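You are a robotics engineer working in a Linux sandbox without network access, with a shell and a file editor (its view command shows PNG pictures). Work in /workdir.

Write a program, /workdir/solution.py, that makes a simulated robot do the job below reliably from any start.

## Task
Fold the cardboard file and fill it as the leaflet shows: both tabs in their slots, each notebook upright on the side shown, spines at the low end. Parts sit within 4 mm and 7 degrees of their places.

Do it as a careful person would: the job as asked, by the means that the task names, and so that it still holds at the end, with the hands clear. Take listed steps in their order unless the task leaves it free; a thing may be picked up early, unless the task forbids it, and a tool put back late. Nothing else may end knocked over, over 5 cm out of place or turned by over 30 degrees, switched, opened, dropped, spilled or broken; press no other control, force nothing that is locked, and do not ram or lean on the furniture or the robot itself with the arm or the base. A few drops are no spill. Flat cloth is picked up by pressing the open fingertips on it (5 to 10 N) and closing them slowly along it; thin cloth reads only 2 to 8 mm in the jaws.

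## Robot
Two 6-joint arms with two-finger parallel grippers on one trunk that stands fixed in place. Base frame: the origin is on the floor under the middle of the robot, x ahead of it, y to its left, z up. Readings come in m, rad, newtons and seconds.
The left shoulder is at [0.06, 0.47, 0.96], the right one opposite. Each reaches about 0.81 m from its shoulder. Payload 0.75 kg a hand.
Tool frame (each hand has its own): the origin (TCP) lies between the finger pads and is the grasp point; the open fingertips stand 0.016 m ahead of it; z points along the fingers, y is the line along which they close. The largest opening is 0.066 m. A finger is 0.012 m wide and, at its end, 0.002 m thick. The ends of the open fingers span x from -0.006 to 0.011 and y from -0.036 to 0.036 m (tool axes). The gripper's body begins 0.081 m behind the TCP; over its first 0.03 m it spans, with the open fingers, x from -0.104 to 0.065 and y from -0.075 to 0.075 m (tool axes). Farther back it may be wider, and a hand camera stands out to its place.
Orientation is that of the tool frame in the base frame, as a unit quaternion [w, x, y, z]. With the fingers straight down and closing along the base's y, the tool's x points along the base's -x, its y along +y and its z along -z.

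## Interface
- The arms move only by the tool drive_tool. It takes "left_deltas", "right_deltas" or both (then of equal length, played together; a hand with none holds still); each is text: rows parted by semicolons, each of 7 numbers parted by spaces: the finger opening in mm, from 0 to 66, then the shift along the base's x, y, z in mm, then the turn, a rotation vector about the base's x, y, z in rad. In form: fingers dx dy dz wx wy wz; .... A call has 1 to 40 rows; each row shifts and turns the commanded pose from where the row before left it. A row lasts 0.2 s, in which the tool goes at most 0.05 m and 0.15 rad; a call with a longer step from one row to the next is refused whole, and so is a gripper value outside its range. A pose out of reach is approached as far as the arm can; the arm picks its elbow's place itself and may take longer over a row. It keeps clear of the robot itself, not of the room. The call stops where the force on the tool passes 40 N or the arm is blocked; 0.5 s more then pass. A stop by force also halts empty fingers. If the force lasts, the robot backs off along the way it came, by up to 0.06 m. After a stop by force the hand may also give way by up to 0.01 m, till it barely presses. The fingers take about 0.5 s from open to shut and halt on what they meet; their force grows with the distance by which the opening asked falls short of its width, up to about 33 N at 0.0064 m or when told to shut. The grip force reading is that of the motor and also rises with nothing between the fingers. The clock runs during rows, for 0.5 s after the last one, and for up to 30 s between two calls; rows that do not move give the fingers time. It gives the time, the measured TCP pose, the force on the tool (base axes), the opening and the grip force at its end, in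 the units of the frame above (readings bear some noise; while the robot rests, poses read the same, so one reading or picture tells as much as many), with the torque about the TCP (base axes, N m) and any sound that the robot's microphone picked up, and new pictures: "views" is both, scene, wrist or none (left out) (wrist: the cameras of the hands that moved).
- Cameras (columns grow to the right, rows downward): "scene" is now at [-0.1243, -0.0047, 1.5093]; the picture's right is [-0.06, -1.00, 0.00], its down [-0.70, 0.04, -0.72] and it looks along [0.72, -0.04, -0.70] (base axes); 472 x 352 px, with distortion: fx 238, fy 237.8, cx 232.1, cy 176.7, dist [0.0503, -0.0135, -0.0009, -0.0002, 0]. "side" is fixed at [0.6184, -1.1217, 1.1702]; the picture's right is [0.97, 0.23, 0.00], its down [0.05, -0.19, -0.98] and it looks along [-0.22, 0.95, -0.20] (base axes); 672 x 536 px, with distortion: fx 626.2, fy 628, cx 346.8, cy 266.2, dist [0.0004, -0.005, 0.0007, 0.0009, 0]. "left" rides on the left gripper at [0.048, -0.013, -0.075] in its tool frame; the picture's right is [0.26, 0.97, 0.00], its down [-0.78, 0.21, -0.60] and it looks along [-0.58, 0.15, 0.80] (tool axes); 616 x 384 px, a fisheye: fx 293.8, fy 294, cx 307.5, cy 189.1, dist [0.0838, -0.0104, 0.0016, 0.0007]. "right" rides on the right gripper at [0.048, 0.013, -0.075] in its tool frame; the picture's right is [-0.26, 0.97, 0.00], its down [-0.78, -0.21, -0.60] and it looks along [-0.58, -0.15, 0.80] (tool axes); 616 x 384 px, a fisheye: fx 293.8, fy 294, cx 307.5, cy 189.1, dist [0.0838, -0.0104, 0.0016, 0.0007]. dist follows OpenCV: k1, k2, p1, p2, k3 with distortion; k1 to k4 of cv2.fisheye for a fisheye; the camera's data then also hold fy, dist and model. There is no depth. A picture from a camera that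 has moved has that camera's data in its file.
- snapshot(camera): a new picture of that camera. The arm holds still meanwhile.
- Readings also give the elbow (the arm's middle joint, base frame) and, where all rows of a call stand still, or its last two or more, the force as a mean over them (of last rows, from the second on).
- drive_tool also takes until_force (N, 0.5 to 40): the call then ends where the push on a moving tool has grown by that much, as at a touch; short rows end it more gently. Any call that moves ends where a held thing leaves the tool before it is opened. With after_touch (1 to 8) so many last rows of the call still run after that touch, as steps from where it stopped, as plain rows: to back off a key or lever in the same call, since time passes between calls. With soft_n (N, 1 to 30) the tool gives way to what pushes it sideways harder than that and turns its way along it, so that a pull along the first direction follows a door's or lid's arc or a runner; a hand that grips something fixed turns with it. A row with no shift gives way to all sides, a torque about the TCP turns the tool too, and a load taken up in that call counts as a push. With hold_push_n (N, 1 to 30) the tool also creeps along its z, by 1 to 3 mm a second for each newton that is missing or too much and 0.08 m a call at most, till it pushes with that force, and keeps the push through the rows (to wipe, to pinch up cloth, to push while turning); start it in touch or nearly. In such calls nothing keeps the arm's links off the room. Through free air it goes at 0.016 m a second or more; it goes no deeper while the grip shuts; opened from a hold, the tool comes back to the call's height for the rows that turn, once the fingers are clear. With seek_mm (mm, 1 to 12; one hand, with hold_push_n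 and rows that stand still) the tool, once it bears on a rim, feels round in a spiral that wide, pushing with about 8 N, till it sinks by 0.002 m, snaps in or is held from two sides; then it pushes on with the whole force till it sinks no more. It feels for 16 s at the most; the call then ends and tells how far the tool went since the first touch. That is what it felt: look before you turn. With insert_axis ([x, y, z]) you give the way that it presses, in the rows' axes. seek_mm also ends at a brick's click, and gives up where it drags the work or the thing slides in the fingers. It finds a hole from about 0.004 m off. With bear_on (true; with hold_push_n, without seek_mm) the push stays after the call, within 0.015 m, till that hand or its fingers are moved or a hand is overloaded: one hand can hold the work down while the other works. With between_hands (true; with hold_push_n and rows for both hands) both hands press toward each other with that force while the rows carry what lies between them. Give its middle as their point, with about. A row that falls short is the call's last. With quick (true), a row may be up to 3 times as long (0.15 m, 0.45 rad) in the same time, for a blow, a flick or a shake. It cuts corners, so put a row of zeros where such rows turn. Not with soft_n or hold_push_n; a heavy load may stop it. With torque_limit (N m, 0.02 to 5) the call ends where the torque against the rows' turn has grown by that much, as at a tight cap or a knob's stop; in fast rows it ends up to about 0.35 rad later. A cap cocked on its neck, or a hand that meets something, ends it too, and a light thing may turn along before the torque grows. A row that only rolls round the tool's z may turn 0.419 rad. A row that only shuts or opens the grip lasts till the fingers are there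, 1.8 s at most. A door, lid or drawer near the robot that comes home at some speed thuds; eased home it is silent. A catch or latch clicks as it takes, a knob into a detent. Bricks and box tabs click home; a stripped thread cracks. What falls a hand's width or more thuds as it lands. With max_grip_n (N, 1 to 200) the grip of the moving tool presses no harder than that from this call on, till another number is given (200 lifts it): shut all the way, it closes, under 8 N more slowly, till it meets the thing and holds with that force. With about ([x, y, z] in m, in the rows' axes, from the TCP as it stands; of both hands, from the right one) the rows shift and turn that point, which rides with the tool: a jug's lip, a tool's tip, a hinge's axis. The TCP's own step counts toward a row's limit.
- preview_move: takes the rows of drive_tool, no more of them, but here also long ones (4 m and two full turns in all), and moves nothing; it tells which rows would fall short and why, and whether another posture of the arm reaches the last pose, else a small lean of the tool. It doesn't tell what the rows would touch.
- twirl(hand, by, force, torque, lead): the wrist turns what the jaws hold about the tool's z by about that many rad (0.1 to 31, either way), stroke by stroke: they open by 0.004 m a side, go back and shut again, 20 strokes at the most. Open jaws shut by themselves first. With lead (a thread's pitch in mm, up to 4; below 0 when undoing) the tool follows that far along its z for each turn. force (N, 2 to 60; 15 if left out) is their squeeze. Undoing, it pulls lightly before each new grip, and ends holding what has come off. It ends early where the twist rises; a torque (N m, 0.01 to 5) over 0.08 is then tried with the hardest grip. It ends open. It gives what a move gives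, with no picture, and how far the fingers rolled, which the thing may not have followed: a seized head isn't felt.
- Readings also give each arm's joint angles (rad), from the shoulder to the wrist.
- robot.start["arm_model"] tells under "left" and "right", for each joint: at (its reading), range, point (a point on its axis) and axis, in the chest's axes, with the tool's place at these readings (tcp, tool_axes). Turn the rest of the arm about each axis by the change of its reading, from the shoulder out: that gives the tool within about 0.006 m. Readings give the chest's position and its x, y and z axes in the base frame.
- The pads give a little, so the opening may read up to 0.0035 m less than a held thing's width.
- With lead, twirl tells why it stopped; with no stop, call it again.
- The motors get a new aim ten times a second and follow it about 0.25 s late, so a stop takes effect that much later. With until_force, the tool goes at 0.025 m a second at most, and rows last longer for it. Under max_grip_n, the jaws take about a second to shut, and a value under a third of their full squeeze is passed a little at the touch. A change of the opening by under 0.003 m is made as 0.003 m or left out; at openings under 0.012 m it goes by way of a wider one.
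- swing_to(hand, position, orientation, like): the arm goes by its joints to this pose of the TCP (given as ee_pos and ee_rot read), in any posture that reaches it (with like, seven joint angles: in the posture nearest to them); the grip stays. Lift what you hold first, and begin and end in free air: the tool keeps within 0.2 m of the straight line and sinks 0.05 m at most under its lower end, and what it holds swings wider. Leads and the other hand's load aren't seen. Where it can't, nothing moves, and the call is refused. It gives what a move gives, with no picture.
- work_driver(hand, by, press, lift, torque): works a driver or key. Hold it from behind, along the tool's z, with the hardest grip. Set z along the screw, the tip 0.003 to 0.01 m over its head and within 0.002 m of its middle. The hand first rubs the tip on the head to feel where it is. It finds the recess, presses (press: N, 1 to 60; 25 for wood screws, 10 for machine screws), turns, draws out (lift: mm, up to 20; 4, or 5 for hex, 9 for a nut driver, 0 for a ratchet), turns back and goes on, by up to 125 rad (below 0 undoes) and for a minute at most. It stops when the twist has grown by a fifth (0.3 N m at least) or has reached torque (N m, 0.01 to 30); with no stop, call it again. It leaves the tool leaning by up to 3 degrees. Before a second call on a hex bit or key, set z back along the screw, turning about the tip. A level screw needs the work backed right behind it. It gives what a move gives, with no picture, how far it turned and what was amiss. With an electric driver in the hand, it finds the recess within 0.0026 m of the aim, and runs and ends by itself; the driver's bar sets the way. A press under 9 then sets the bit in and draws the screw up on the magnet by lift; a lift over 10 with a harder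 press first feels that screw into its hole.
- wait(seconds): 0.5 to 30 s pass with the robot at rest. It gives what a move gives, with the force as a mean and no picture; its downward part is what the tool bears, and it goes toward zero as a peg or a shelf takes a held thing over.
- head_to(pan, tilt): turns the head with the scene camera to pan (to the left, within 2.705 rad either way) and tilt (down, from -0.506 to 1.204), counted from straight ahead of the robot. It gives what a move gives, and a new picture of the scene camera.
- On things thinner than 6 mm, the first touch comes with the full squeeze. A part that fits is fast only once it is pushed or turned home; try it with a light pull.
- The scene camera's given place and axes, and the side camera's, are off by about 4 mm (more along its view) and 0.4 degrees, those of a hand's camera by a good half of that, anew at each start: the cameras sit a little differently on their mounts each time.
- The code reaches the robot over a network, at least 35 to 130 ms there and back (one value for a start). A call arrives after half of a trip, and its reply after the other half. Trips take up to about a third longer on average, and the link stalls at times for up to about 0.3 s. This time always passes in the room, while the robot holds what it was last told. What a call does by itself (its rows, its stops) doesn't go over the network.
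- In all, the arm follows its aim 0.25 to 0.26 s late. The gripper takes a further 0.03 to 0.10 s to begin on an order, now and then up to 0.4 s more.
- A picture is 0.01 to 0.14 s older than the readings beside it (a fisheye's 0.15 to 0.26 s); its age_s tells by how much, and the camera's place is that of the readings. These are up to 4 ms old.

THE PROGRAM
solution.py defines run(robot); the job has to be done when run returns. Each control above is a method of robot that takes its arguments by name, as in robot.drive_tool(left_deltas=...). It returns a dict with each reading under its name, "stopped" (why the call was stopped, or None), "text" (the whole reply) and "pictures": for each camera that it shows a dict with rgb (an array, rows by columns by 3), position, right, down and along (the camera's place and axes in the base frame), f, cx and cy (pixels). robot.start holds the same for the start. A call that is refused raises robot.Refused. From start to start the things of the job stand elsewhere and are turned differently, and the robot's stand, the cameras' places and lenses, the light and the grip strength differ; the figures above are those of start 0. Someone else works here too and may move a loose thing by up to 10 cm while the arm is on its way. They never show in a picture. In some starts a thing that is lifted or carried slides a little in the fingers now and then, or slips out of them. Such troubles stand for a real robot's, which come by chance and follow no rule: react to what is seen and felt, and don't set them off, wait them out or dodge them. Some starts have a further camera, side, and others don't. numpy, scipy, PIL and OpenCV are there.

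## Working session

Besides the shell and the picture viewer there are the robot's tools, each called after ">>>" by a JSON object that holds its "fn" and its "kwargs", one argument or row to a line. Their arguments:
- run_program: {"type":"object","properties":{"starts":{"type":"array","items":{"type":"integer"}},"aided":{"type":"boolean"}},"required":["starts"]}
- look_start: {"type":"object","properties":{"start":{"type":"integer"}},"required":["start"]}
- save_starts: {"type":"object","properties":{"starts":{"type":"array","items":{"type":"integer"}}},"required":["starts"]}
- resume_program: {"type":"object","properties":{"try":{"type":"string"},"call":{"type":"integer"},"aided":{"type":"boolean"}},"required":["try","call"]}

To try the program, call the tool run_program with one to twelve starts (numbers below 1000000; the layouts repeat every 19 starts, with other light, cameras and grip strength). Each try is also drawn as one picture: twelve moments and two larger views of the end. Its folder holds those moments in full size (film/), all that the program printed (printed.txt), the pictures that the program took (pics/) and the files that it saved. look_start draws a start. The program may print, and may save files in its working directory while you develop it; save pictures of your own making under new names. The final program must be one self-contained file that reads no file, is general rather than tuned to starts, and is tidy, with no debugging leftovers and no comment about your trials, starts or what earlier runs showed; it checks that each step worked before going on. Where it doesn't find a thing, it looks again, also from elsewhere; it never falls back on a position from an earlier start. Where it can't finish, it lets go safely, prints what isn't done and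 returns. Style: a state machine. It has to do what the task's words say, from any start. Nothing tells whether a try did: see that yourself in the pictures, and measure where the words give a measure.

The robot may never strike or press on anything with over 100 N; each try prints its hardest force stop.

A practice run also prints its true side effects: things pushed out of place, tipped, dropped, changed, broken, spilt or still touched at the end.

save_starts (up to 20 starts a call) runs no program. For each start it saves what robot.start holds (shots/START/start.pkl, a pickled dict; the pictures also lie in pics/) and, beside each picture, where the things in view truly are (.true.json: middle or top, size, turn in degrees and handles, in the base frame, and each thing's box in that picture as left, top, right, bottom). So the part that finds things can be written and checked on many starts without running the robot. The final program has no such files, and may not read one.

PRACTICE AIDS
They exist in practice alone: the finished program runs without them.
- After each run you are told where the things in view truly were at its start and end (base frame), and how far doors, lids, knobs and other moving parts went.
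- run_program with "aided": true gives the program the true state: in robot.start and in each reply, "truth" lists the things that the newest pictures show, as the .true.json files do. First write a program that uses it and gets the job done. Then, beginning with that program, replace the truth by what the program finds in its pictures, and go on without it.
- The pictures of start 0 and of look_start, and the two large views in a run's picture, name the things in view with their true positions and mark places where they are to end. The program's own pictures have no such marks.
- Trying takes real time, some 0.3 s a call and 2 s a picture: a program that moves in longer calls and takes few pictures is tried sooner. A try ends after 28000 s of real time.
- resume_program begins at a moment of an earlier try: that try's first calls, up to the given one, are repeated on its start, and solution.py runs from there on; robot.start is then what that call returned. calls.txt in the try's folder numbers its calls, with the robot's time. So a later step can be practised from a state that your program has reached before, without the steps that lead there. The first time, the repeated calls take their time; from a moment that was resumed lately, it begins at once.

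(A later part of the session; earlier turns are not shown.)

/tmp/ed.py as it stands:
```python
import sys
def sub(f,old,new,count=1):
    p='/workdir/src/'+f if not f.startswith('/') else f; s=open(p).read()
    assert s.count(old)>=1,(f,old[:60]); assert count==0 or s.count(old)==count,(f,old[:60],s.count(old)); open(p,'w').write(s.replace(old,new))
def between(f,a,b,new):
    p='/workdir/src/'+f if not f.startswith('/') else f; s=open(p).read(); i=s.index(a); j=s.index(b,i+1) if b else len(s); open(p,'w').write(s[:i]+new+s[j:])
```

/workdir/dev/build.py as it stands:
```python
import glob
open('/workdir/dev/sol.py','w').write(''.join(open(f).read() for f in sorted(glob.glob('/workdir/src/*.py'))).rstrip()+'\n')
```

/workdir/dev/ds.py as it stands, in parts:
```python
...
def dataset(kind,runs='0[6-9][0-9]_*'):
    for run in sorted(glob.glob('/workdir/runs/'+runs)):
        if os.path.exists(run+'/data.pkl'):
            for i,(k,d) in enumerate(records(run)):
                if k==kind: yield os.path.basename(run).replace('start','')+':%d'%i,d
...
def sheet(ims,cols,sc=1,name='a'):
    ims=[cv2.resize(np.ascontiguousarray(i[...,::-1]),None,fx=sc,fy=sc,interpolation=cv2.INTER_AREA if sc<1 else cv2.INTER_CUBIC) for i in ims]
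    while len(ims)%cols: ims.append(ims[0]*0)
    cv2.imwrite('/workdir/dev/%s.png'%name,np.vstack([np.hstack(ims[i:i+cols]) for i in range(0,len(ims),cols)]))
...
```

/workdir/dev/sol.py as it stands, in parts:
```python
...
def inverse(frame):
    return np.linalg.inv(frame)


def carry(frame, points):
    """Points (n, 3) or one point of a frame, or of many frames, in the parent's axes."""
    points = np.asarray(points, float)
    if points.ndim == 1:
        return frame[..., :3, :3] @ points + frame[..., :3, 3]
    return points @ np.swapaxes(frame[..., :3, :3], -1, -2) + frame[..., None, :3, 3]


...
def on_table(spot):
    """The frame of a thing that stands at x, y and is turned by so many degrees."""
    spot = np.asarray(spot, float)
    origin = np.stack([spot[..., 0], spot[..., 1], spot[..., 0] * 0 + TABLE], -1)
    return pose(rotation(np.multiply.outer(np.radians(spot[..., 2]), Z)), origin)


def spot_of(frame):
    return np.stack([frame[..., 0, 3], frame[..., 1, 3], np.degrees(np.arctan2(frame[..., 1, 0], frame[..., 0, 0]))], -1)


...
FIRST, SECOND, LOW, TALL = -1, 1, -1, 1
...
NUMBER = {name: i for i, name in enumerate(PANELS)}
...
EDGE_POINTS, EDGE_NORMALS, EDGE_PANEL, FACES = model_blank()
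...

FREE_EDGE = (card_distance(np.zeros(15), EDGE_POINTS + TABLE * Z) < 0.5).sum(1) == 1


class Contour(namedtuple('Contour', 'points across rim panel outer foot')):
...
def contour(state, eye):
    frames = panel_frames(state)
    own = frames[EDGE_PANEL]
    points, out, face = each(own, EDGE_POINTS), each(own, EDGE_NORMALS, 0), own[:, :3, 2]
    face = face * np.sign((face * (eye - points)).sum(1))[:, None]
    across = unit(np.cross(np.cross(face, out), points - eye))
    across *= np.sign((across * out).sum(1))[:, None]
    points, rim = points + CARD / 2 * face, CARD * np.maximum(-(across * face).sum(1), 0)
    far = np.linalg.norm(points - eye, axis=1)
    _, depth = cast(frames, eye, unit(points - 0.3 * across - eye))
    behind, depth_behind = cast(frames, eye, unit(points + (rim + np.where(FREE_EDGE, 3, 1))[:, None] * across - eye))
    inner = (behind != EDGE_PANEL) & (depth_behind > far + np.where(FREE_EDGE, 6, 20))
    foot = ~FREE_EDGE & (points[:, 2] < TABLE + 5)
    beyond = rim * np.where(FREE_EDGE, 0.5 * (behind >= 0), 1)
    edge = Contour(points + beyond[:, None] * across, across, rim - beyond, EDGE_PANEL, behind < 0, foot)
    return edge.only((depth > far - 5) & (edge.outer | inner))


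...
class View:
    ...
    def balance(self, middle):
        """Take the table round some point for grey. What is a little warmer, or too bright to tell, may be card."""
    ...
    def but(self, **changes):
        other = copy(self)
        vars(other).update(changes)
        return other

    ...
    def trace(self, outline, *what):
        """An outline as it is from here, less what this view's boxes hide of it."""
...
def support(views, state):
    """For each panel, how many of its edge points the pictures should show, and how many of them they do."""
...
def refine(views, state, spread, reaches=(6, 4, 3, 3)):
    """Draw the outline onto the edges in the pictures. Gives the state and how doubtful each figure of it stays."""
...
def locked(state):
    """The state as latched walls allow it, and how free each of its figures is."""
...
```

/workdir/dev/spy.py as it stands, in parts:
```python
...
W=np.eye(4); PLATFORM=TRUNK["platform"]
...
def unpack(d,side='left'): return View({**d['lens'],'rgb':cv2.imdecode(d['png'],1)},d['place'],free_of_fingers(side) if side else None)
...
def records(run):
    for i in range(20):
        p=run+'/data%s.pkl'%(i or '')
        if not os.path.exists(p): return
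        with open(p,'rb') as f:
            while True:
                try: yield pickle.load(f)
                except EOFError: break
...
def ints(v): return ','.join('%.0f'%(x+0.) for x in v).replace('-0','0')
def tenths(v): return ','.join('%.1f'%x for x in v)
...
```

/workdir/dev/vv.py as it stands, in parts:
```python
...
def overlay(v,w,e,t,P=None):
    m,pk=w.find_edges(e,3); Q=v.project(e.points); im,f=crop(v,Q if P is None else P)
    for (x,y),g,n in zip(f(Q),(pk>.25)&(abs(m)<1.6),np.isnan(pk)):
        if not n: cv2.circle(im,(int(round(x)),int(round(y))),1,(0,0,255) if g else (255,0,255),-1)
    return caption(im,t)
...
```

```bash
cd /workdir && cat src/40_view.py src/57_cal.py
```

```text
# ---------------------------------------------------------------- pictures

OPEN_FINGERS = [np.array([(0, 108), (224, 88), (230, 130), (128, 384), (0, 384)]),
                np.array([(376, 165), (396, 136), (505, 208), (616, 242), (616, 384), (406, 384)])]


def camera_place(picture):
    axes = np.array([picture['right'], picture['down'], picture['along']]).T
    return pose(axes, 1000 * np.array(picture['position']))


def free_of_fingers(side):
    mask = np.ones((384, 616), np.uint8)
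    cv2.fillPoly(mask, OPEN_FINGERS, 0)
    return mask if side == 'left' else mask[:, ::-1]


class View:
    """A picture as maps of brightness and colour, with the place of its camera."""

    def __init__(self, picture, place, usable=None):
        self.lens, self.place, self.rgb = picture, place, picture['rgb']
        red, green, blue = np.moveaxis(np.log(self.rgb.astype(np.float32) + 10), 2, 0)
        self.light, self.blue = gaussian_filter((red + green + blue) / 3, 0.6), gaussian_filter(blue, 0.6)
        self.redness, self.yellowness = gaussian_filter(red - green, 0.8), gaussian_filter(green - blue, 0.8)
        self.warmth = 0.7 * self.redness + self.yellowness
        self.usable = np.ones(self.light.shape, np.uint8) if usable is None else usable
        self.card, self.boxes = np.ones_like(self.light), []

    def balance(self, middle):
        """Take the table round some point for grey. What is a little warmer, or too bright to tell, may be card."""
        pixels = self.project(np.insert(middle + grid(*[np.arange(-300, 301, 10)] * 2), 2, TABLE, 1))
        pixels = pixels[self.shows(pixels) & (abs(self.read(self.redness, pixels)) < 0.25)]
        if len(pixels) > 20:
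            grey = pixels[np.argsort(self.read(self.warmth, pixels))[len(pixels) // 4:len(pixels) * 9 // 20]]
            for image in (self.redness, self.yellowness, self.warmth):
                image -= np.median(self.read(image, grey))
            self.card = np.clip((self.warmth - 0.02) / 0.05, self.rgb.max(2) > 247, 1) * (self.redness < 0.33)
            self.warmth = np.minimum(self.warmth, 0.33)
        return self

    def but(self, **changes):
        other = copy(self)
        vars(other).update(changes)
        return other

    def seeing(self, image):
        """The same view for an outline inside which some map is higher than outside."""
        return self.but(light=np.zeros_like(image), warmth=image / 1.5, card=np.ones_like(image))

    def trace(self, outline, *what):
        """An outline as it is from here, less what this view's boxes hide of it."""
        edge = outline(*what, self.eye)
        for frame, half in self.boxes:
            start, end = carry(inverse(frame), edge.points), carry(inverse(frame), self.eye)
            t = (np.array([3 - half, half - 3])[:, None] - start) / (end - start + 1e-9)
            edge = edge.only(np.maximum(t.min(0).max(1), 0) > np.minimum(t.max(0).min(1), 1))
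        return edge

    @property
    def eye(self):
        return self.place[:3, 3]

    def project(self, points):
        return self.pixels((points - self.eye) @ self.place[:3, :3])

    def pixels(self, q):
        k, ahead = self.lens['dist'], np.maximum(q[..., 2], 1e-3)
        if self.lens['model'] == 'fisheye':
            r = np.maximum(np.hypot(q[..., 0], q[..., 1]), 1e-9)
            t = np.minimum(np.arctan2(r, q[..., 2]), 1.5)
            scale = t * np.polyval([k[3], k[2], k[1], k[0], 1], t * t) / r
            x, y = q[..., 0] * scale, q[..., 1] * scale
        else:
            a, b = np.clip(q[..., 0] / ahead, -2, 2), np.clip(q[..., 1] / ahead, -2, 2)
            r2 = a * a + b * b
            scale = np.polyval([k[4], k[1], k[0], 1], np.minimum(r2, 3))
            x = a * scale + 2 * k[2] * a * b + k[3] * (r2 + 2 * a * a)
            y = b * scale + k[2] * (r2 + 2 * b * b) + 2 * k[3] * a * b
        return np.stack([self.lens['f'] * x + self.lens['cx'], self.lens['fy'] * y + self.lens['cy']], -1)

    def shows(self, pixels):
        return self.read(self.usable, pixels, 0) > 0

    @staticmethod
    def read(image, pixels, order=1):
        return map_coordinates(image, [pixels[..., 1], pixels[..., 0]], order=order)

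    def pixel_size(self, points):
        return np.linalg.norm(points - self.eye, axis=-1) / self.lens['f']

    def profiles(self, edge, offsets):
        """The pixels on lines across the edge, at offsets of about so many pixels."""
        middle = self.project(edge.points)
        step = self.project(edge.points + edge.across * self.pixel_size(edge.points)[:, None]) - middle
        return middle[:, None] + offsets[..., None] * step[:, None]

    @staticmethod
    def strength(light, warmth, outer):
        """How much drops in light and warmth look like an edge of the card, from 0 to 1."""
        drop = np.where(outer, np.maximum(light + 1.5 * warmth, 0.5 * abs(light) + np.minimum(warmth, 0)), abs(light))
        return np.tanh(np.maximum(drop, 0) / 0.25)

    def evidence(self, edge, frames, width):
        """For each frame that may carry an outline, what speaks for each of its points within a width."""
        inside, outside = (self.project(carry(frames, edge.points + k * width * edge.across)) for k in (-1, 1))
        light, warmth = (self.read(image, inside) - self.read(image, outside) for image in (self.light, self.warmth))
        merit = (self.strength(light, warmth, edge.outer) + 0.2) * self.read(self.card, inside, 0) - 0.6
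        return merit * np.where(edge.outer, 1, 0.5) * self.shows(inside) * self.shows(outside)

    def find_edges(self, edge, reach, by_colour=False):
        """How many pixels farther out the picture has each edge point, and how strongly (nan if out of sight)."""
        offsets = np.arange(-reach - 1.25, reach + 1.26, 0.25)
        pixels = self.profiles(edge, offsets)
        rims = self.profiles(edge, offsets + (edge.rim / self.pixel_size(edge.points))[:, None])
        lines = self.read(self.light, pixels) * np.logical_not(by_colour), self.read(self.warmth, rims)
        strength = self.strength(*[line[:, :-10] - line[:, 10:] for line in lines], edge.outer[:, None])
        strength *= 0.2 + 0.8 * self.read(self.card, self.profiles(edge, offsets[5:-5] - 2.5), 0)
        best = (strength * (1 - 0.15 * (offsets[5:-5] / reach) ** 2)).argmax(1)
        peak = strength[np.arange(len(best)), best] * (best > 0) * (best < strength.shape[1] - 1)
        return offsets[5:-5][best], np.where(self.shows(pixels).all(1), peak, np.nan)

    def slopes(self, edge, frame):
        """How many pixels each edge point moves for a twist about a frame."""
        axes = frame[:3, :3]
        return np.hstack([edge.across @ axes, turning(edge, axes.T, frame[:3, 3])]) / self.pixel_size(edge.points)[:, None]


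def straight_edges(lines, frame, eye, spacing):
    """The contour of some lines in a frame; each is given by its ends and a direction that leads out."""
    points, across = [], []
    for a, b, out in lines:
        a, b = carry(frame, [a, b])
        normal = np.cross(b - a, unit((a + b) / 2 - eye))
        n, normal = max(3, int(np.linalg.norm(normal) / spacing)), unit(normal)
        points.extend(a + (np.arange(n)[:, None] + 1) / (n + 1) * (b - a))
        across.extend([normal * np.sign(normal @ frame[:3, :3] @ out)] * n)
    none = np.zeros(len(points), int)
    return Contour(np.array(points), np.array(across), none, none, none == 0, none == 1)


def search_spots(merit, middle, reach, turn):
    """Spots round a middle one, the best first; their merit is asked for in ever finer steps."""
    steps = (16, 8, 4, 2) if reach > 50 else (8, 4, 2)
    offsets, turns = np.arange(-reach, reach + 1, steps[0]), np.arange(-turn, turn + 1, steps[0] * 3 / 8)
    spots = middle + grid(offsets, offsets, turns)
    for step in steps:
        if step < steps[0]:
            spots = (spots[:200, None] + step / 2 * grid((-1, 1), (-1, 1), (-3 / 8, 3 / 8))).reshape(-1, 3)
        merits = [merit(some, step) for some in np.array_split(spots, 1 + len(spots) // 3000)]
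        spots = spots[np.argsort(-np.concatenate(merits))]
    return spots


def match_outline(views, outline, spot, reach, turn):
    """Where an outline fits, the best first; it is given for its thing at one spot, as a function of the eye."""
    def merit(spots, step):
        frames = on_table(spots) @ inverse(on_table(spot))
        return sum(view.evidence(edge.only(np.flatnonzero(edge.outer)[::sparse * step // 8 + 1]), frames,
                                 0.75 * step + 1.5).sum(1) for view, edge in zip(views, edges))

    edges = [view.trace(outline) for view in views]
    sparse = max(len(edge.points) for edge in edges) // 120
    return search_spots(merit, spot, reach, turn)


def robust_step(slopes, misses, spread, scale, away=0):
    """The change that best explains the misses, of figures that are so far away from what was expected."""
    step = np.zeros(len(spread))
    for _ in range(6):
        weighted = slopes.T / (1 + ((misses - slopes @ step) / scale) ** 2)
        step = np.linalg.solve(weighted @ slopes + np.diag(spread ** -2.0), weighted @ misses - away / spread ** 2)
    return step


def snap(views, outline, frame, spread, reaches=(8, 6, 4, 3, 3)):
    """Draw a rigid outline onto the edges in the pictures, by a twist about a frame.

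    Gives where that takes the frame, the slopes of the points that then fit, and their share of those in sight.
    """
    change = np.zeros(6)
    for reach in reaches:
        found = []
        for view in views:
            view = view.but(place=frame @ inverse(frame @ twist(change)) @ view.place)
            edge = view.trace(outline)
            found.append((view.slopes(edge, frame), *view.find_edges(edge, reach)))
        slopes, misses, peaks = map(np.concatenate, zip(*found))
        change += robust_step(slopes[peaks > 0.25], misses[peaks > 0.25], spread, max(0.5, reach / 6), change)
    good = (peaks > 0.25) & (abs(misses) < 1.3)
    return frame @ twist(change), slopes[good], good.sum() / max(np.isfinite(peaks).sum(), 30)


def freedom(mm, degrees):
    return np.r_[np.broadcast_to(mm, 3), np.radians(np.broadcast_to(degrees, 3))]


# ------------------------------------------- choosing views, and calibration

# The outline of an open finger as the hand's camera sees it, in the tool frame.
FINGER = np.array([(11.32, 45.51, -4), (8.36, 33.11, 16), (-1.85, 33.03, 16), (-10.19, 35.26, -8)])


def viewpoints(arm, room, things, distances, chance, count, steep=0.72):
    """Joint angles from which the hand's camera looks down on some points, the hand well clear of them."""
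    n = 6000
    axes = (rotation(chance.uniform(-0.9, 0.9, (n, 3)) * (1, 1, 0)) @ rotation(np.pi * Y)
            @ rotation(chance.uniform(-np.pi, np.pi, (n, 1)) * Z))
    rays = axes @ arm.mount[:3, :3] @ unit((0, -0.2, 1))
    tips = pose(axes, things.mean(0) - rays * chance.uniform(*distances, (n, 1)) - axes @ arm.mount[:3, 3]) @ TIP
    tips = tips[(rays[:, 2] < -steep) & (arm.reach.gaps(tips, room)[1] > 90)]
    balls = carry(tips, np.vstack([GRIPPER[:, :3], np.zeros(3)]))
    tips = tips[np.linalg.norm(balls[:, :, None] - things, axis=-1).min((1, 2)) > 90]
    tips = tips[arm.reach.link_gaps(tips, things) > 130]
    margins = arm.reach.margins(tips[:, None], room)[0]
    joints = arm.reach.joints(tips)[margins.argmax(0), np.arange(len(tips))]
    joints = joints[margins.max(0) > 0.3][:3 * count]
    if room.reserved:
        joints = joints[[arm.gaps([PARKED, there])[0].min() > 35 for there in joints]]
    return joints[:count]


def most_telling(candidates, slopes, count, start, had=(), effort=1.5):
    """A short tour of the candidates whose measurements add most to those had; slopes are per usual error."""
    if not len(candidates):
        raise Trouble('there is no place to look from')
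    told = np.array([each_one.T @ each_one for each_one in map(slopes, [*candidates, *had])])
    told, known = told[:len(candidates)], np.eye(told.shape[-1]) + told[len(candidates):].sum(0)
    chosen, tour = [], [start]
    for _ in range(min(count, len(candidates))):
        far = abs(candidates[:, None] - [start, *candidates[chosen]]).max(-1).min(1)
        gain = np.linalg.slogdet(known + told)[1] - effort * far
        gain[chosen] = -np.inf
        chosen.append(gain.argmax())
        known = known + told[chosen[-1]]
    while chosen:
        tour.append(candidates[chosen.pop(abs(candidates[chosen] - tour[-1]).max(1).argmin())])
    return tour[1:]


def finger_outline(eye):
    lines = [(a, b, a - corners.mean(0)) for corners in (FINGER, FINGER * (1, -1, 1)) for a, b in zip(corners, corners[1:])]
    return straight_edges(lines, HERE, eye, 2.5)


def place_camera(view, outline, moved, spread):
    """Where a camera is, by a known outline that seems about so moved; and the weights of that. None if it fails."""
    place = inverse(moved) @ view.place
    seems, slopes, share = snap([view.but(place=place)], outline, place, spread, (14, 10, 7, 5, 4, 3, 3))
    if share < 0.6:
        return None
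    doubt = np.linalg.inv(slopes.T @ slopes / 3 + 1e-9 * np.eye(6)) + np.diag(freedom(0.3, 0.06)) ** 2
    return place @ inverse(seems) @ place, np.linalg.cholesky(np.linalg.inv(doubt)).T


def error_slopes(place_with, errors):
    """How a camera twists for the usual amount of each of the arm's errors."""
    back_here = inverse(place_with(errors))
    return 100 * np.array([untwist(back_here @ place_with(errors + step)) for step in np.diag(Reach.SPREAD / 100)]).T


def fit_errors(sights):
    """The arm's errors from sights (place as a function of them, place seen, weights), and each sight's misfit."""
    usual = np.zeros(len(Reach.SPREAD))
    for _ in range(4):
        errors = usual * Reach.SPREAD
        slopes = np.vstack([weights @ error_slopes(place_with, errors) for place_with, _, weights in sights])
        misses = np.array([weights @ untwist(inverse(place_with(errors)) @ seen) for place_with, seen, weights in sights])
        usual += np.linalg.solve(slopes.T @ slopes + np.eye(len(usual)), slopes.T @ misses.ravel() - usual)
    return usual * Reach.SPREAD, np.linalg.norm(misses, axis=1)


def calibrate(arm, room, state, chance, count, distances):
    """Find an arm's errors by looking at the flat blank from many sides, and at its own fingers."""
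    def slopes(joints):
        view = arm.lens.but(place=arm.camera(joints))
        edge = blank(view.eye)
        shown = view.shows(view.project(edge.points))
        per_error = error_slopes(partial(arm.camera, joints), arm.reach.errors)
        return view.slopes(edge, view.place)[shown] @ per_error * max(0, shown.mean() - 0.35)

    def sight(view, joints):
        view = view.but(place=arm.camera(joints))
        moved = on_table(match_outline([view], blank, state[:3], 48, 9)[0]) @ inverse(middle)
        return partial(arm.camera, joints), place_camera(view, blank, moved, freedom(30, 5))

    arm.reach, blank, middle = Reach(arm.side), partial(contour, state), on_table(state[:3])
    candidates = viewpoints(arm, room, carry(middle, shape_of(state)), distances, chance, 150)
    shots = []
    for joints in most_telling(candidates, slopes, count, arm.goal, effort=0):
        arm.travel(joints)
        shots.append((arm.look().balance(state[:2]), arm.joints))
    own = arm.lens.seeing(-np.mean([view.light for view, _ in shots], 0)).but(usable=np.ones_like(arm.lens.usable))
    shifts = pose(origin=grid(*[np.arange(-8, 9)] * 3))
    moved = shifts[own.evidence(finger_outline(own.eye), shifts, 1).sum(1).argmax()]
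    fingers = lambda errors: arm.mount @ twist(errors[12:]), place_camera(own, finger_outline, moved, freedom(6, 0.1))
    for _ in range(2):
        sights = [(place_with, *seen) for place_with, seen in (fingers, *[sight(*shot) for shot in shots]) if seen]
        while sights:
            errors, misfits = fit_errors(sights)
            if misfits.max() < 5:
                arm.reach = Reach(arm.side, errors)
                break
            del sights[misfits.argmax()]
    if len(sights) < max(5, count - 2):
        raise Trouble(f'the views of the {arm.side} hand do not agree')
```

```bash
cd /workdir && cat dev/ds.py | head -30; cat > dev/w1.py <<'E'
"""replay watch fits: python3 dev/w1.py RUN n..."""
from ds import *
import spy
from vv import overlay
run=sys.argv[1]; R=list(records('/workdir/runs/'+run.replace('_','_start')))
for k,d in R:
    if k=='W': spy.W[:]=d['W']
ims=[]
for n in map(int,sys.argv[2:]):
    k,d=R[n]; kb,b=R[n-1]; true=d['true']
    raw=[unpack(p,'left') for p in b['views'][-2:]+d['views']]
    views=[v.balance(true[:2]).but(boxes=d['boxes']) for v in raw]
    e=lambda st:tenths(spot_of(inverse(on_table(true[:3]))@on_table(st[:3])))
    print(n,'guess',e(d['guesses'][0]),'found',e(d['found']),'eyes',[ints(carry(inverse(on_table(true[:3])),v.eye)) for v in views])
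    st,sp=locked(d['found'])
    for name,s0 in(('found',d['found']),('guess',d['guesses'][0]),('true',np.r_[true[:3],st[3:]])):
        s1,doubt=refine(views,s0,sp,(4,3,2)); print('  ',name,e(s1),'doubt',tenths(doubt[:3]),'support',tenths(support(views,s1).sum(1)),'each',[tenths(support([v],s1).sum(1)) for v in views])
    for v,w in zip(raw,views): ims.append(overlay(v,w,w.trace(contour,d['found']),'%d found'%n))
sheet(ims,4)
E
python3 dev/w1.py 094_248 60 62 78
```

```text
import sys; sys.path.insert(0,'/workdir/dev')
from spy import *
def dataset(kind,runs='0[6-9][0-9]_*'):
    for run in sorted(glob.glob('/workdir/runs/'+runs)):
        if os.path.exists(run+'/data.pkl'):
            for i,(k,d) in enumerate(records(run)):
                if k==kind: yield os.path.basename(run).replace('start','')+':%d'%i,d
def item(tag):
    r,i=tag.split(':'); return list(records('/workdir/runs/'+r.replace('_','_start')))[int(i)][1]
def sheet(ims,cols,sc=1,name='a'):
    ims=[cv2.resize(np.ascontiguousarray(i[...,::-1]),None,fx=sc,fy=sc,interpolation=cv2.INTER_AREA if sc<1 else cv2.INTER_CUBIC) for i in ims]
    while len(ims)%cols: ims.append(ims[0]*0)
    cv2.imwrite('/workdir/dev/%s.png'%name,np.vstack([np.hstack(ims[i:i+cols]) for i in range(0,len(ims),cols)]))
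def caption(im,t): im=np.ascontiguousarray(im).copy(); cv2.putText(im,t,(3,18),0,0.6,(255,255,0),2); return im
def dots(im,q,c):
    for x,y in np.round(q).astype(int):
        if 0<=x<im.shape[1] and 0<=y<im.shape[0]: im[y,x]=c
    return im
def grey(a,lo,hi): return np.repeat((np.clip((a-lo)/(hi-lo),0,1)*255).astype(np.uint8)[...,None],3,2)
if __name__=='__main__':
    for kind in ('scene','file','hover','books'):
        c=Counter(t.split(':')[0].split('_')[1] for t,d in dataset(kind)); print(kind,sum(c.values()),dict(c))
    F=list(dataset('file')); rng=np.random.default_rng(1); ims=[]; seen=set()
    for i in rng.permutation(len(F)):
        t,d=F[i]; s=t.split(':')[0].split('_')[1]
        if s not in seen and d['true'][3]>40: seen.add(s); ims.append(caption(unpack(d['views'][0],d['side']).rgb,t+' '+d['doing']))
    sheet(ims[:12],3,0.75)
60 guess 0.2,-0.1,-1.0 found -5.6,2.3,0.0 eyes ['-132,210,433', '-130,222,402', '-66,203,251', '-34,218,230']
   found -5.2,2.3,0.0 doubt 0.3,0.3,0.2 support 798.0,756.0 each ['180.5,177.2', '154.5,152.5', '228.5,220.1', '234.5,206.2']
   guess -1.7,1.4,-0.3 doubt 0.2,0.2,0.2 support 825.0,736.0 each ['183.5,163.9', '158.0,137.0', '245.0,229.9', '238.5,205.3']
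   true -1.7,1.4,-0.3 doubt 0.2,0.2,0.2 support 825.5,731.0 each ['183.0,160.4', '158.0,135.0', '245.0,230.4', '239.5,205.2']
62 guess -5.6,2.3,0.0 found -6.5,2.5,0.2 eyes ['-125,240,382', '-119,216,369', '-29,200,247', '-69,200,300']
   found -6.3,2.5,0.2 doubt 0.3,0.3,0.2 support 682.0,612.8 each ['145.0,143.5', '115.5,115.5', '215.0,174.5', '206.5,179.3']
   guess -5.9,2.5,0.2 doubt 0.3,0.3,0.2 support 682.5,612.1 each ['146.0,144.5', '115.5,115.5', '215.0,174.0', '206.0,178.1']
   true -1.1,1.9,-0.2 doubt 0.2,0.2,0.1 support 686.0,626.5 each ['147.5,142.5', '120.0,113.0', '214.0,183.5', '204.5,187.4']
78 guess -0.2,1.3,0.2 found -7.6,3.2,0.4 eyes ['-117,257,476', '-138,285,490', '-76,226,320', '-74,208,332']
   found -7.5,3.3,0.3 doubt 0.3,0.3,0.2 support 732.5,670.8 each ['127.5,126.5', '186.0,180.5', '209.5,181.9', '209.5,182.0']
   guess -3.8,2.9,0.0 doubt 0.2,0.2,0.2 support 740.5,706.5 each ['131.0,130.1', '192.0,189.3', '209.0,192.8', '208.5,194.3']
   true -4.5,3.0,0.1 doubt 0.2,0.2,0.2 support 740.0,704.9 each ['131.0,130.0', '191.0,188.2', '209.0,193.9', '209.0,192.8']
```

View /workdir/dev/a.png

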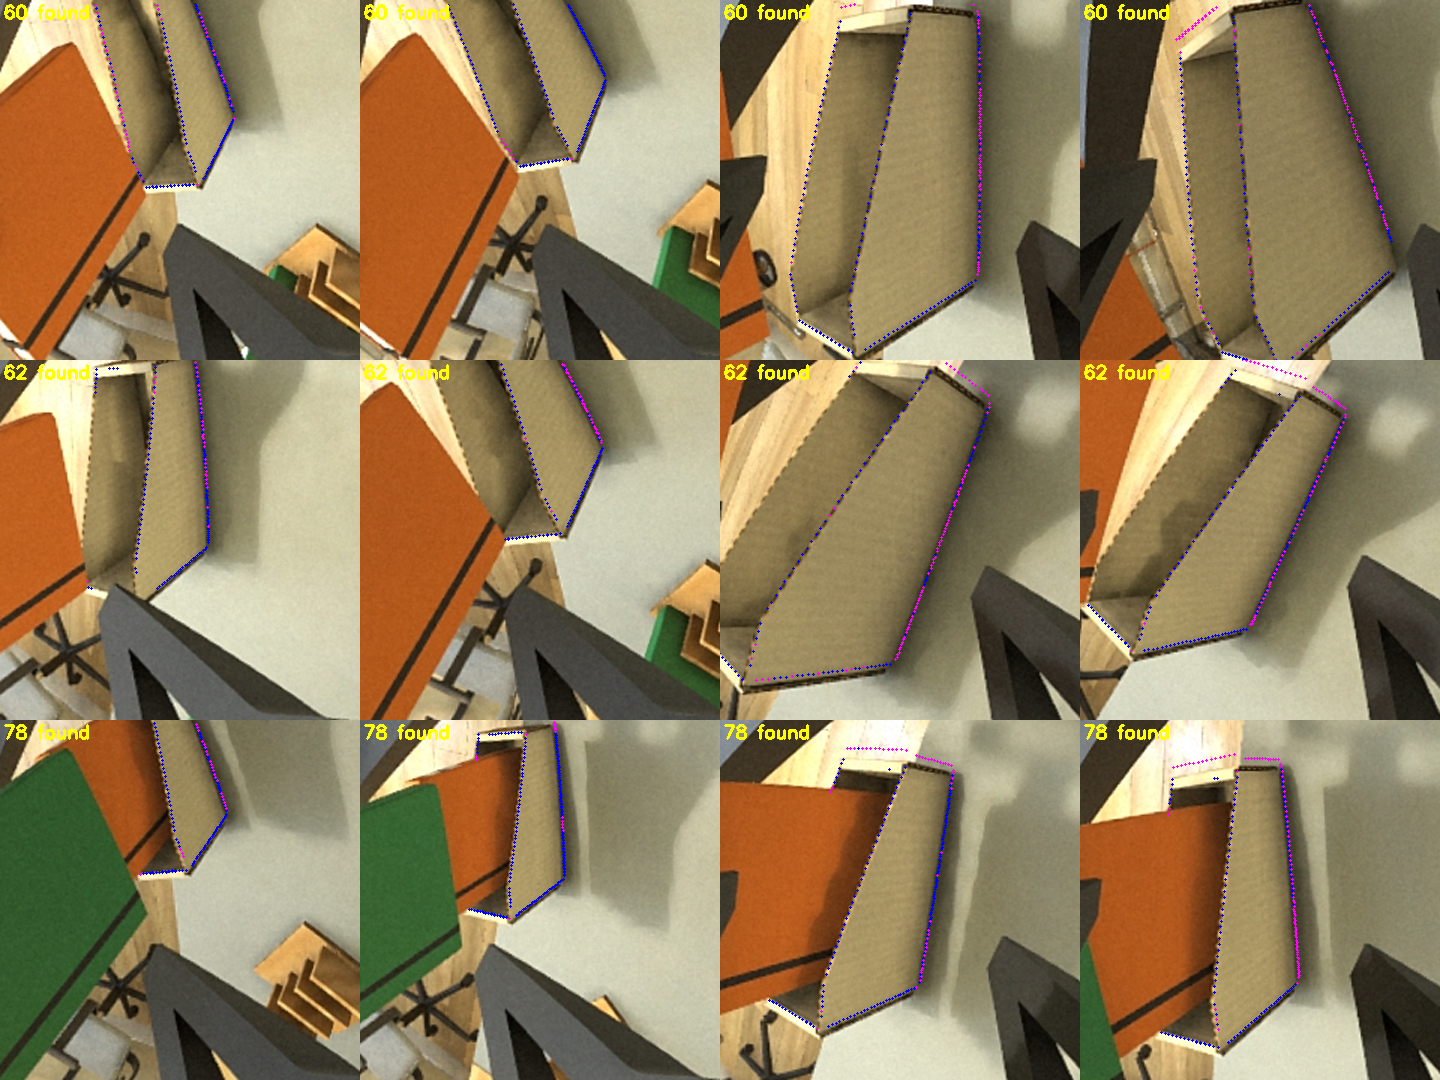

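```bash
cd /workdir && cat dev/ff.py dev/f4.py dev/pj.py dev/ed.py; ls -la /tmp/F.pkl; cat dev/pl3.py
```

```text
"""finished-file data: all records with a finished file"""
from ds import *
import spy
def finished(globs=('08[2-9]_*','09*_*','1*_*')):
    out=[]
    for g in globs:
        for run in sorted(glob.glob('/workdir/runs/'+g)):
            if not os.path.exists(run+'/data.pkl'): continue
            st=None; spy.W[:]=HERE
            for i,(k,d) in enumerate(records(run)):
                tag=os.path.basename(run).replace('start','')+':%d'%i
                if k=='W': spy.W[:]=d['W']
                if k in('file','hover'): st=d['true']
                if k=='book':
                    if st is None: st=d['state']
                    st=true_file(d['truth'],st)[0]
                    b=[x for x in BOOKS if x.name==d['book']][0]
                    d['tb']={x.name:true_book(d['truth'],x)[0] for x in BOOKS if x.name+' notebook' in d['truth']}
                if k in('file','book','hover') and st is not None and min(st[SLOT['side',s]] for s in(-1,1))>80 and latched(st,1) and latched(st,-1):
                    d['true']=st; d['kind']=k; d['tag']=tag; out.append(d)
    return out
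if __name__=='__main__':
    F=finished(); pickle.dump(F,open('/tmp/F.pkl','wb'))
    print(Counter((d['tag'].split(':')[0],d['kind'],d['side']) for d in F))
    print(np.round([d['true'][3:] for d in F if d['kind']=='file'][::4],1))
from ds import *
from multiprocessing import Pool
F=[d for d in pickle.load(open('/tmp/F.pkl','rb')) if d.get('views') and (d['kind']=='file' or (d['kind']=='book' and d['side']=='left' and not d['held']))]
def prep(d,n=2):
    st=d['true']; boxes=list(d["boxes"])+[PLATFORM]
    if d['kind']=='book': b=[x for x in BOOKS if x.name==d['book']][0]; boxes=[*d['filed'].values(),*d['arm'],standing(d['frame'],b.size),PLATFORM]
    return [unpack(p,'left').balance(st[:2]).but(boxes=boxes) for p in d['views'][:n]]
def err(t,s): return spot_of(inverse(on_table(t[:3]))@on_table(s[:3]))
def one(i):
    d=F[i]; rng=np.random.default_rng(i); V=prep(d); t=d['true']; g=locked(t)[0]; g[SLOT['side',-1]]=g[SLOT['side',1]]=90
    near=g.copy(); near[:3]+=rng.normal(0,2,3); far=g.copy(); a=rng.uniform(0,7); far[:3]+=(*(rng.uniform(40,100)*np.array([np.cos(a),np.sin(a)])),rng.uniform(-40,40))
    s,doubt,q=fit_file(V,[near],24,9); out=[err(t,s),q,doubt[:2].max(),support(V,t).sum(1)]
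    if WIDE:
        s2,_,q2=fit_file(V,[far],24,9); s3,_,q3=fit_file(V,[far],160,60); out+=[q2,np.hypot(*err(t,s2)[:2]),q3,np.hypot(*err(t,s3)[:2])]
    return out
WIDE=len(sys.argv)>1
if __name__=='__main__':
    R=Pool(2).map(one,range(len(F)),1)
    for d,r in zip(F,R): print(d['tag'][4:],d['kind'][0],tenths(r[0]),'q%.2f d%.1f n%d'%(r[1],r[2],r[3][0]),*(['| %.2f(%.0f) wide %.2f(%.0f)'%tuple(r[4:])] if WIDE else []))
    for k in 'fb':
        E=np.array([r[0] for d,r in zip(F,R) if d['kind'][0]==k and r[1]>0.5 and r[3][0]>60]); print(k,len(E),'med',tenths(np.median(E,0)),'p90',tenths(np.percentile(abs(E),90,axis=0)))
from tr import *
import types
def job_at(run,n):
    path='/workdir/runs/'+run.replace('_','_start'); j=Job(types.SimpleNamespace(start=pickle.load(open(path+'/start.pkl','rb'))))
    views=[]
    for k,d in records(path):
        if k!='scene': break
        views.append(unpack(d['view'],None).balance(np.array([450,150])))
    j.eyes.scene=lambda *a: views.pop(0); j.eyes.survey(False)
    for d in trace(run):
        if d['n']>n: break
        arm=getattr(j,d['side']); arm.reach=Reach(d['side'],d['errors']); j.believe(d['state'])
    j.left.goal=j.right.goal=PARKED
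    return j
if __name__=='__main__':
    j=job_at('092_247',660); P=j.planner; st=j.state; print(st,j.room.rack,j.room.leaflet)
    spots=np.vstack([st[:3],SPOTS[j.room.holds(shape_of(st),SPOTS)]]); t=time.time(); m=P.rank_spots([BOOKS[0]],st,spots); print(len(spots),time.time()-t,(m>0).sum(),np.sort(m)[::-1][[0,5,20,100]]*100)
    for i in np.argsort(-m)[:200:10]: print(spots[i],'%.2f'%m[i],P.slide(st,spots[i]) is not None,end='; ')
import sys
def sub(f,old,new,count=1):
    p='/workdir/src/'+f.removesuffix('.py')+'.py' if not f.startswith('/') else f; s=open(p).read()
    assert s.count(old)>=1,(f,old[:60]); assert count==0 or s.count(old)==count,(f,old[:60],s.count(old)); open(p,'w').write(s.replace(old,new))
def between(f,a,b,new):
    p='/workdir/src/'+f.removesuffix('.py')+'.py' if not f.startswith('/') else f; s=open(p).read(); i=s.index(a); j=s.index(b,i+1) if b else len(s); open(p,'w').write(s[:i]+new+s[j:])
-rw-r--r-- 1 agent agent 72755762 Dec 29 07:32 /tmp/F.pkl
from ds import *
from multiprocessing import Pool
class A:
    def __init__(s,h,room): s.side=h; s.reach=Reach(h); s.room=room
R={int(r[2][0].split('_')[1])%19:r[2] for r in pickle.load(open('/workdir/dev/S.pkl','rb'))}
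def setup(s):
    k,st,room=R[s]; room.reserved=[]; room.things.update(TRUNK); room.file_states=[]; room.things['wall']=(room.things['leaflet'][0]@inverse(LEAFLET)@shift(y=250),np.array([500,50,900]))
    P=Planner(room,A('left',room),A('right',room)); P.left.partner,P.right.partner=P.right,P.left; return st,room,P
def one(s):
    st,room,P=setup(s); txt='%d %s:'%(s,st[:3].round().astype(int)); t=time.time(); steps=FOLDS+list(BOOKS)
    for i,f in enumerate(steps):
        for hop in range(3):
            if P.best_ease(f,st,st[None,:3])[0]>EASY-0.03 or f is BOOKS[1]: break
            r=P.relocation([x for x in steps[i:i+4] if x is not BOOKS[1]],st,[])
            if r is None: break
            st=st.copy(); st[:3]=spot_of(on_table(st[:3])@r[1].carried[-1]); txt+=' %d>%s%s'%(i,r[0].side[0],st[:3].round().astype(int))
        e=P.ease(f,st,st[None,:3])[:,0]; k=(np.minimum(e,.3)-.005*np.arange(len(e))).argmax()
        if e[k]<0.17 or isinstance(f,Book): txt+=' %d:%s(%.2f)'%(i,P.ways_to_load(f)[k] if isinstance(f,Book) else k,e[k])
        if isinstance(f,Fold): st=altered(st,f.result)
        else: room.put(f,on_table(st[:3])@f.place)
    return ' '.join(txt.split()).replace(', ',',').replace('[ ','[')+' %.0fs'%(time.time()-t)
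if __name__=='__main__':
    for r in Pool(2).imap(one,list(map(int,sys.argv[1:])) or range(19)): print(r,flush=True)
```

```bash
cd /workdir && sed -n '/^def ways_to_slide/,$p' src/60_moves.py; sed -n '1,135p' src/60_moves.py
```

```text
def ways_to_slide(state, carried):
    """Scripts that slide the file through some frames: by a flat strip's edges, by a side or by the low wall."""
    goal, scripts = carried[-1], []

    def add(script, tip, opening, retreat):
        script.carried = carried
        script.go(*carried @ up(tip, 3), goal @ tip, step=18, angle=0.08).do('grip', opening).go(back(goal @ tip, retreat))
        scripts.append(script)

    for pitch in (90, 110, 70):
        for e, x in ((LOW, 188), (TALL, 245), (TALL, 315)):
            if abs(strip_angles(state, e)).max() < 6:
                tip = over_end(e, (x, 0.5), pitch)
                script = Script(state, 'floor').go(up(tip, 60), opening=WIDE).go(up(tip, 12)).go(tip, step=4)
                add(script.do('press', 4).do('grip', 0, 22).do('press', 0), tip, WIDE, 60)
    for s in (FIRST, SECOND):
        for x, skew in ((30, 0), (40, 35), (20, -35)) if state[SLOT['side', s]] > 33 else ():
            script, _, tip = take_side(state, s, x, skew)
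            add(script, tip, 30, 72)
    for skew in (0, 30, -30) if latched(state, LOW) else ():
        add(*take_low_wall(state, skew), 40, 95)
    return scripts


END_WORD = {LOW: 'low', TALL: 'tall'}
Fold = namedtuple('Fold', 'name done moves result')


def above(angles):
    """A test for whether any of some creases has passed its angle."""
    return lambda state: any(state[SLOT[name]] > angle for name, angle in angles.items())


def out_of_the_way(ear, side_folded, state):
    return state[SLOT[ear]] < 45 or side_folded(state)


def moves(make, *choices):
    return lambda state: [make(state, *choice) for choice in choices]


def plan_folds():
    """The folds in their order: how to tell that one is done, the ways to do it, and what it leaves."""
    sides, folds = ((FIRST, 'first'), (SECOND, 'second')), []
    for s, word in sides:
        side, low = ('side', s), ('ear', s, LOW)
        ways = [(s, *way, roll) for roll in (58, 52) for way in ((52, 15), (55, 25), (48, 0), (58, 35))]
        folds += [Fold(f'lift the {word} low ear', above({low: 19, side: 13}), moves(hook_ear, (s, 9, 13), (s, 4, 16), (s, 14, 22)), {low: 30}),
                  Fold(f'lift the {word} side', above({side: 13}), moves(start_side, *ways), {side: 22})]
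    for s, word in sides:
        ways = [(s, x, skew, slope) for slope in (55, 65) for x, skew in ((45, 20), (70, 0), (45, 40), (70, -20))]
        folds.append(Fold(f'raise the {word} side', above({('side', s): 38}), moves(raise_side, *ways), {('side', s): 48}))
        ways = [(s, *way) for way in ((40, 62), (28, 58), (50, 66), (40, 70), (15, 58), (28, 68))]
        done = above({('side', s): 57, **{('ear', other, TALL): 30 for other, _ in sides}})
        low, unbend = ('ear', s, LOW), [(s, LOW, skew, -8, 20) for skew in (15, 35, 0, 50)]
        folds += [Fold(f'ease back the {word} low ear', partial(out_of_the_way, low, done), moves(fold_ear, *unbend), {low: 22}),
                  Fold(f'fold the {word} side', done, moves(fold_side, *ways), {('side', s): 64, low: 17})]
    for e, end in ((TALL, 'tall'), (LOW, 'low')):
        for s, word in sides:
            ways = [(s, e, skew) for skew in (15, 35, 0, 50)]
            folds.append(Fold(f'fold the {word} {end} ear', above({('ear', s, e): 42}), moves(fold_ear, *ways), {('ear', s, e): 63}))
    for e, word, holds in ((TALL, 'tall', ((40, 45), (20, 35), (66, 55), (40, 55))), (LOW, 'low', ((0, 20), (-20, 10), (40, 30)))):
        ways = [(e, s, *hold, slide) for slide in (0, 110, 220) for hold in holds for s in (FIRST, SECOND)]
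        folds.append(Fold(f'raise the {word} wall', above({('outer', e): 28}), moves(fold_outer_wall, *ways),
                          {('outer', e): 35 if e == TALL else 47}))
    latches = {LOW: moves(latch_low_wall, (55,), (62,)),
               TALL: moves(latch_tall_wall, *[(pitch, stand) for pitch in (55, 62) for stand in (62, 66)])}
    for e, word, curled in ((LOW, 'low', (53, 68, 14)), (TALL, 'tall', (45, 84, 2))):
        strip = ('outer', e), ('top', e), ('inner', e)
        ways = [(e, pitch, skew) for skew in (0, 35, -35, 65, -65) for pitch in (98, 72)]
        shut = {**dict(zip(strip, (86, 89, 90))), **{('ear', s, e): 86 for s, _ in sides}}
        folds += [Fold(f'curl the {word} wall', partial(curled_over, e=e), moves(curl_wall, *ways), dict(zip(strip, curled))),
                  Fold(f'latch the {word} wall', partial(latched, e=e), latches[e], shut)]
    for s, word in sides:
        ways = [(s, x, skew) for x in (30, 0) for skew in (0, 25, -25, 45, -45)]
        folds.append(Fold(f'stand the {word} side', above({('side', s): 85}), moves(stand_side, *ways),
                          {('side', s): 90, ('outer', LOW): 90, ('outer', TALL): 90}))
    return folds


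FOLDS = plan_folds()


# ------------------------------------------------------------ folding moves
# A move is a script of fingertip poses in the file's frame: z along the fingers, y as they close.

FINGER_BACK = np.array([(s * x, -y, -z) for s in (-1, 1) for x, y, z in ((6, 2, 0), (10, 12.5, 20), (14, 29, 45))])


class Script(list):
    """Actions of an arm that move one panel of the file, with all that hangs on it."""

    def __init__(self, state, panel):
        super().__init__()
        self.state, self.panel = state, panel
        self.carried = (HERE,)  # the frames that the whole file passes through
        self.aloft = None       # poses of the hand, and where parts of the file then stand high
        self.approach = None    # how many actions bring the hand to the card
        self.holds = []         # grips for the other hand, of which one must hold the file meanwhile

    def go(self, *poses, opening=None, step=20, angle=0.1):
        self.append(('move', poses, dict(opening=opening, step=step, angle=angle)))
        return self

    def engage(self):
        self.approach = self.approach or len(self)
        return self

    def do(self, action, *args):
        self.engage().append((action, args, {}))
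        return self

    def path(self, actions=None):
        poses = [p for action, args, _ in self[:actions] if action == 'move' for p in args]
        return np.array(poses[:1] + fill_in(poses[0], poses[1:], 45, 0.25))

    def card_gaps(self, path, panels):
        """How near the gripper's body comes to some panels, for both ways round."""
        balls = carry(shift(z=TABLE) @ np.array([path, path @ FLIP]), BODY[:, :3])
        gaps = card_distance(np.r_[0, 0, 0, self.state[3:]], balls) - BODY[:, 3:]
        return gaps[..., panels].min((1, 2, 3), initial=np.inf)

    def margins(self, arm, spots):
        """How easily an arm plays this with the file at some spots: by flip, wrist posture and spot."""
        path, approach = self.path(), self.path(self.approach)
        pushed = [('ear', s, self.panel[1]) for s in (FIRST, SECOND) if self.panel[0] == 'outer']
        still = [self.panel not in ('floor', *lineage(name)) and name not in pushed for name in PANELS]
        gaps = np.minimum(self.card_gaps(approach, slice(None)), self.card_gaps(path, still))
        files = on_table(spots)[:, None]
        margins = np.minimum(arm.reach.margins(files @ path, arm.room), 0.13 + 0.015 * gaps[:, None, None])
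        if self.aloft:
            fair = margins.max((0, 1)) > 0
            gaps = arm.reach.link_gaps(files[fair] @ self.aloft[0], carry(files[fair], self.aloft[1])).min(1)
            margins[..., fair] = np.minimum(margins[..., fair], 0.008 * (gaps - 70))
        return margins

    def hold_margins(self, arm, spots):
        """How easily the other arm takes each hold, clear of this one: by hold and spot."""
        files, path, out = on_table(spots)[:, None], self.path(), []
        mine = body_balls(path)
        for hold in self.holds:
            tip = hold.path()[-1:]
            margin, others = hold.margins(arm.partner, spots).max((0, 1)), body_balls(tip)
            fair = files[margin > 0]
            links = np.minimum(arm.reach.link_gaps(fair @ path[::2], carry(fair, others[:, :3])).min(1),
                               arm.partner.reach.link_gaps(fair @ tip, carry(fair, mine[::3, :3]))[:, 0])
            margin[margin > 0] = np.minimum(margin[margin > 0], 0.008 * (links - 90))
            out.append(np.minimum(margin, 0.01 * ball_gaps(mine, others).min()))
        return np.array(out)


def hand(tip, along, closing):
    z = unit(along)
    y = unit(closing - z * (z @ closing))
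    return pose(np.array([np.cross(y, z), y, z]).T, tip)


def back(tip, distance):
    return tip @ shift(z=-distance)


def up(tip, distance):
    return shift(z=distance) @ tip


def face_hold(point, heading):
    """The fingers lie on both faces of the flat card and point along a heading."""
    return hand((*point, CARD / 2), (*cs(heading), 0), Z)


def at_angle(state, name, hold):
    """Where a hold on a panel is, as a function of that panel's crease."""
    return lambda angle: panel_frame(name, altered(state, {name: angle})) @ hold


def sweep(where, start, end, n=5):
    return [where(angle) for angle in np.linspace(start, end, n)]


def hook_ear(state, s, press, grip):
    """One fingertip holds the side down while the other lifts the low ear by its edge."""
    crease = np.array([-EAR_X, 58 * s, 0])
    anchor, ear = crease + (30, 0, CARD), EAR_TIP - EAR_X

    def jaws(angle, gap=0):
        edge = crease + (ear + gap) * np.array([-cs(angle)[0], 0, cs(angle)[1]])
        closing = unit(edge - anchor)
        return hand((anchor + edge) / 2, closing * closing[2] - Z, closing)

    script = Script(state, ('ear', s, LOW)).go(up(jaws(0), 70), opening=64).go(up(jaws(0, 6), 12)).go(jaws(0, 6), step=4)
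    script.do('press', press).do('grip', 38, grip).do('press', 20).go(*sweep(jaws, 0, 65)[1:], angle=0.05)
    return script.do('pause', 1).do('loosen').go(up(jaws(65), 70))


def scoop(state, name, edge, heading, slope, depth, nip, spare):
    """Slide one finger under a panel's edge and shut on it while raising it to the hand's slope."""
    rest = state[SLOT[name]]
    slope = max(slope, rest)
    tip = at_angle(state, name, face_hold(edge, heading))(slope)
    along, normal = tip[:3, 2], tip[:3, 1]
    inward = unit(np.cross(panel_frame(name, state)[:3, :3] @ PANELS[name].axis, Z))
    inward *= np.sign(inward @ along)

    def rim(angle):
        return at_angle(state, name, shift(*edge))(angle)[:3, 3]

    def under(angle, opening):
        return pose(tip[:3, :3], rim(angle) + deep * along + opening / 2 * normal)

    lowest = (FINGER_BACK @ tip[2, :3]).min()
    deep = np.clip((rim(rest)[2] + lowest - 2) / -along[2], 2, depth)
    angles = np.linspace(rest, slope, 5)
    wedge = deep * np.tan(np.radians(slope - angles)) + CARD
    wide = np.clip(wedge[0] + spare, 24, 64)
    before = shift(*-(18 + deep * (along @ inward)) * inward) @ under(rest, wide)
    closing = np.linspace(wide, wedge[0], 4)[1:]
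    script = Script(state, name).go(up(before, 60), opening=wide).go(before).go(under(rest, wide), step=8)
```

```bash
cd /workdir && python3 dev/ff.py | head -3 | cut -c1-600; (time python3 dev/f4.py > /tmp/f4_old.txt) 2>&1 | grep real; tail -2 /tmp/f4_old.txt; cat > dev/edit.py <<'E'
from ed import *
sub('30_card',"""    foot = ~FREE_EDGE""","""    inner |= SHOULDER_EDGE & (abs((frames[behind, :3, 2] * face).sum(1)) < 0.5)
    foot = ~FREE_EDGE""")
sub('30_card',""".sum(1) == 1
""",""".sum(1) == 1
SHOULDER_EDGE = np.isin(EDGE_PANEL, [NUMBER['top', e] for e in (LOW, TALL)]) & ~FREE_EDGE
""")
E
python3 dev/edit.py && python3 dev/build.py && python3 dev/f4.py > /tmp/f4_new.txt; tail -2 /tmp/f4_new.txt;  python3 dev/w1.py 094_248 60 62 78 | cut -c1-90
```

```text
Counter({('094_248', 'file', 'left'): 18, ('094_248', 'book', 'left'): 17, ('092_213', 'file', 'left'): 12, ('092_250', 'file', 'left'): 12, ('092_213', 'book', 'left'): 11, ('092_250', 'book', 'left'): 11, ('094_256', 'file', 'left'): 11, ('094_256', 'book', 'left'): 11, ('091_213', 'file', 'left'): 10, ('094_247', 'file', 'left'): 9, ('094_247', 'book', 'left'): 9, ('094_248', 'book', 'right'): 9, ('083_217', 'hover', 'right'): 7, ('092_247', 'file', 'left'): 7, ('094_244', 'file', 'left'): 7, ('091_213', 'book', 'right'): 6, ('092_247', 'book', 'right'): 6, ('094_244', 'book', 'right'): 6, 
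[[90.6 89.  89.  90.6 89.  89.  89.8 94.9 84.7 89.5 86.5 92.8]
 [90.6 89.  89.  90.6 89.  89.  89.8 94.9 84.7 89.5 86.5 92.8]
real	0m56.093s
f 85 med 0.0,-0.3,0.0 p90 0.9,1.5,0.7
b 37 med -0.2,-0.4,0.1 p90 1.0,2.0,0.7
f 85 med -0.0,-0.3,0.0 p90 0.9,1.5,0.6
b 37 med -0.1,-0.5,0.2 p90 1.0,2.1,0.8
60 guess 0.2,-0.1,-1.0 found -5.6,2.3,0.0 eyes ['-132,210,433', '-130,222,402', '-66,203,2
   found -5.6,2.4,-0.0 doubt 0.2,0.3,0.2 support 836.5,776.7 each ['186.0,181.1', '161.0,1
   guess -0.3,1.0,-0.4 doubt 0.2,0.2,0.2 support 876.5,801.8 each ['191.0,178.8', '164.5,1
   true -0.3,1.1,-0.4 doubt 0.2,0.2,0.2 support 877.5,801.4 each ['192.0,180.0', '164.5,14
62 guess -5.6,2.3,0.0 found -6.5,2.5,0.2 eyes ['-125,240,382', '-119,216,369', '-29,200,24
   found -6.5,2.5,0.2 doubt 0.3,0.2,0.1 support 724.0,642.5 each ['148.5,146.5', '122.0,11
   guess -6.0,2.5,0.2 doubt 0.3,0.2,0.2 support 725.0,639.7 each ['149.5,147.5', '122.0,11
   true -0.4,1.9,-0.2 doubt 0.2,0.2,0.1 support 732.0,681.9 each ['155.0,150.2', '126.5,12
78 guess -0.2,1.3,0.2 found -7.6,3.2,0.4 eyes ['-117,257,476', '-138,285,490', '-76,226,32
   found -7.6,3.3,0.3 doubt 0.3,0.3,0.2 support 792.0,707.2 each ['134.0,131.1', '200.0,18
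   guess -0.7,2.7,-0.2 doubt 0.2,0.2,0.2 support 811.0,721.1 each ['140.0,123.0', '214.5,1
   true -2.0,2.5,-0.3 doubt 0.2,0.2,0.2 support 806.5,740.5 each ['138.5,132.7', '213.5,21
```

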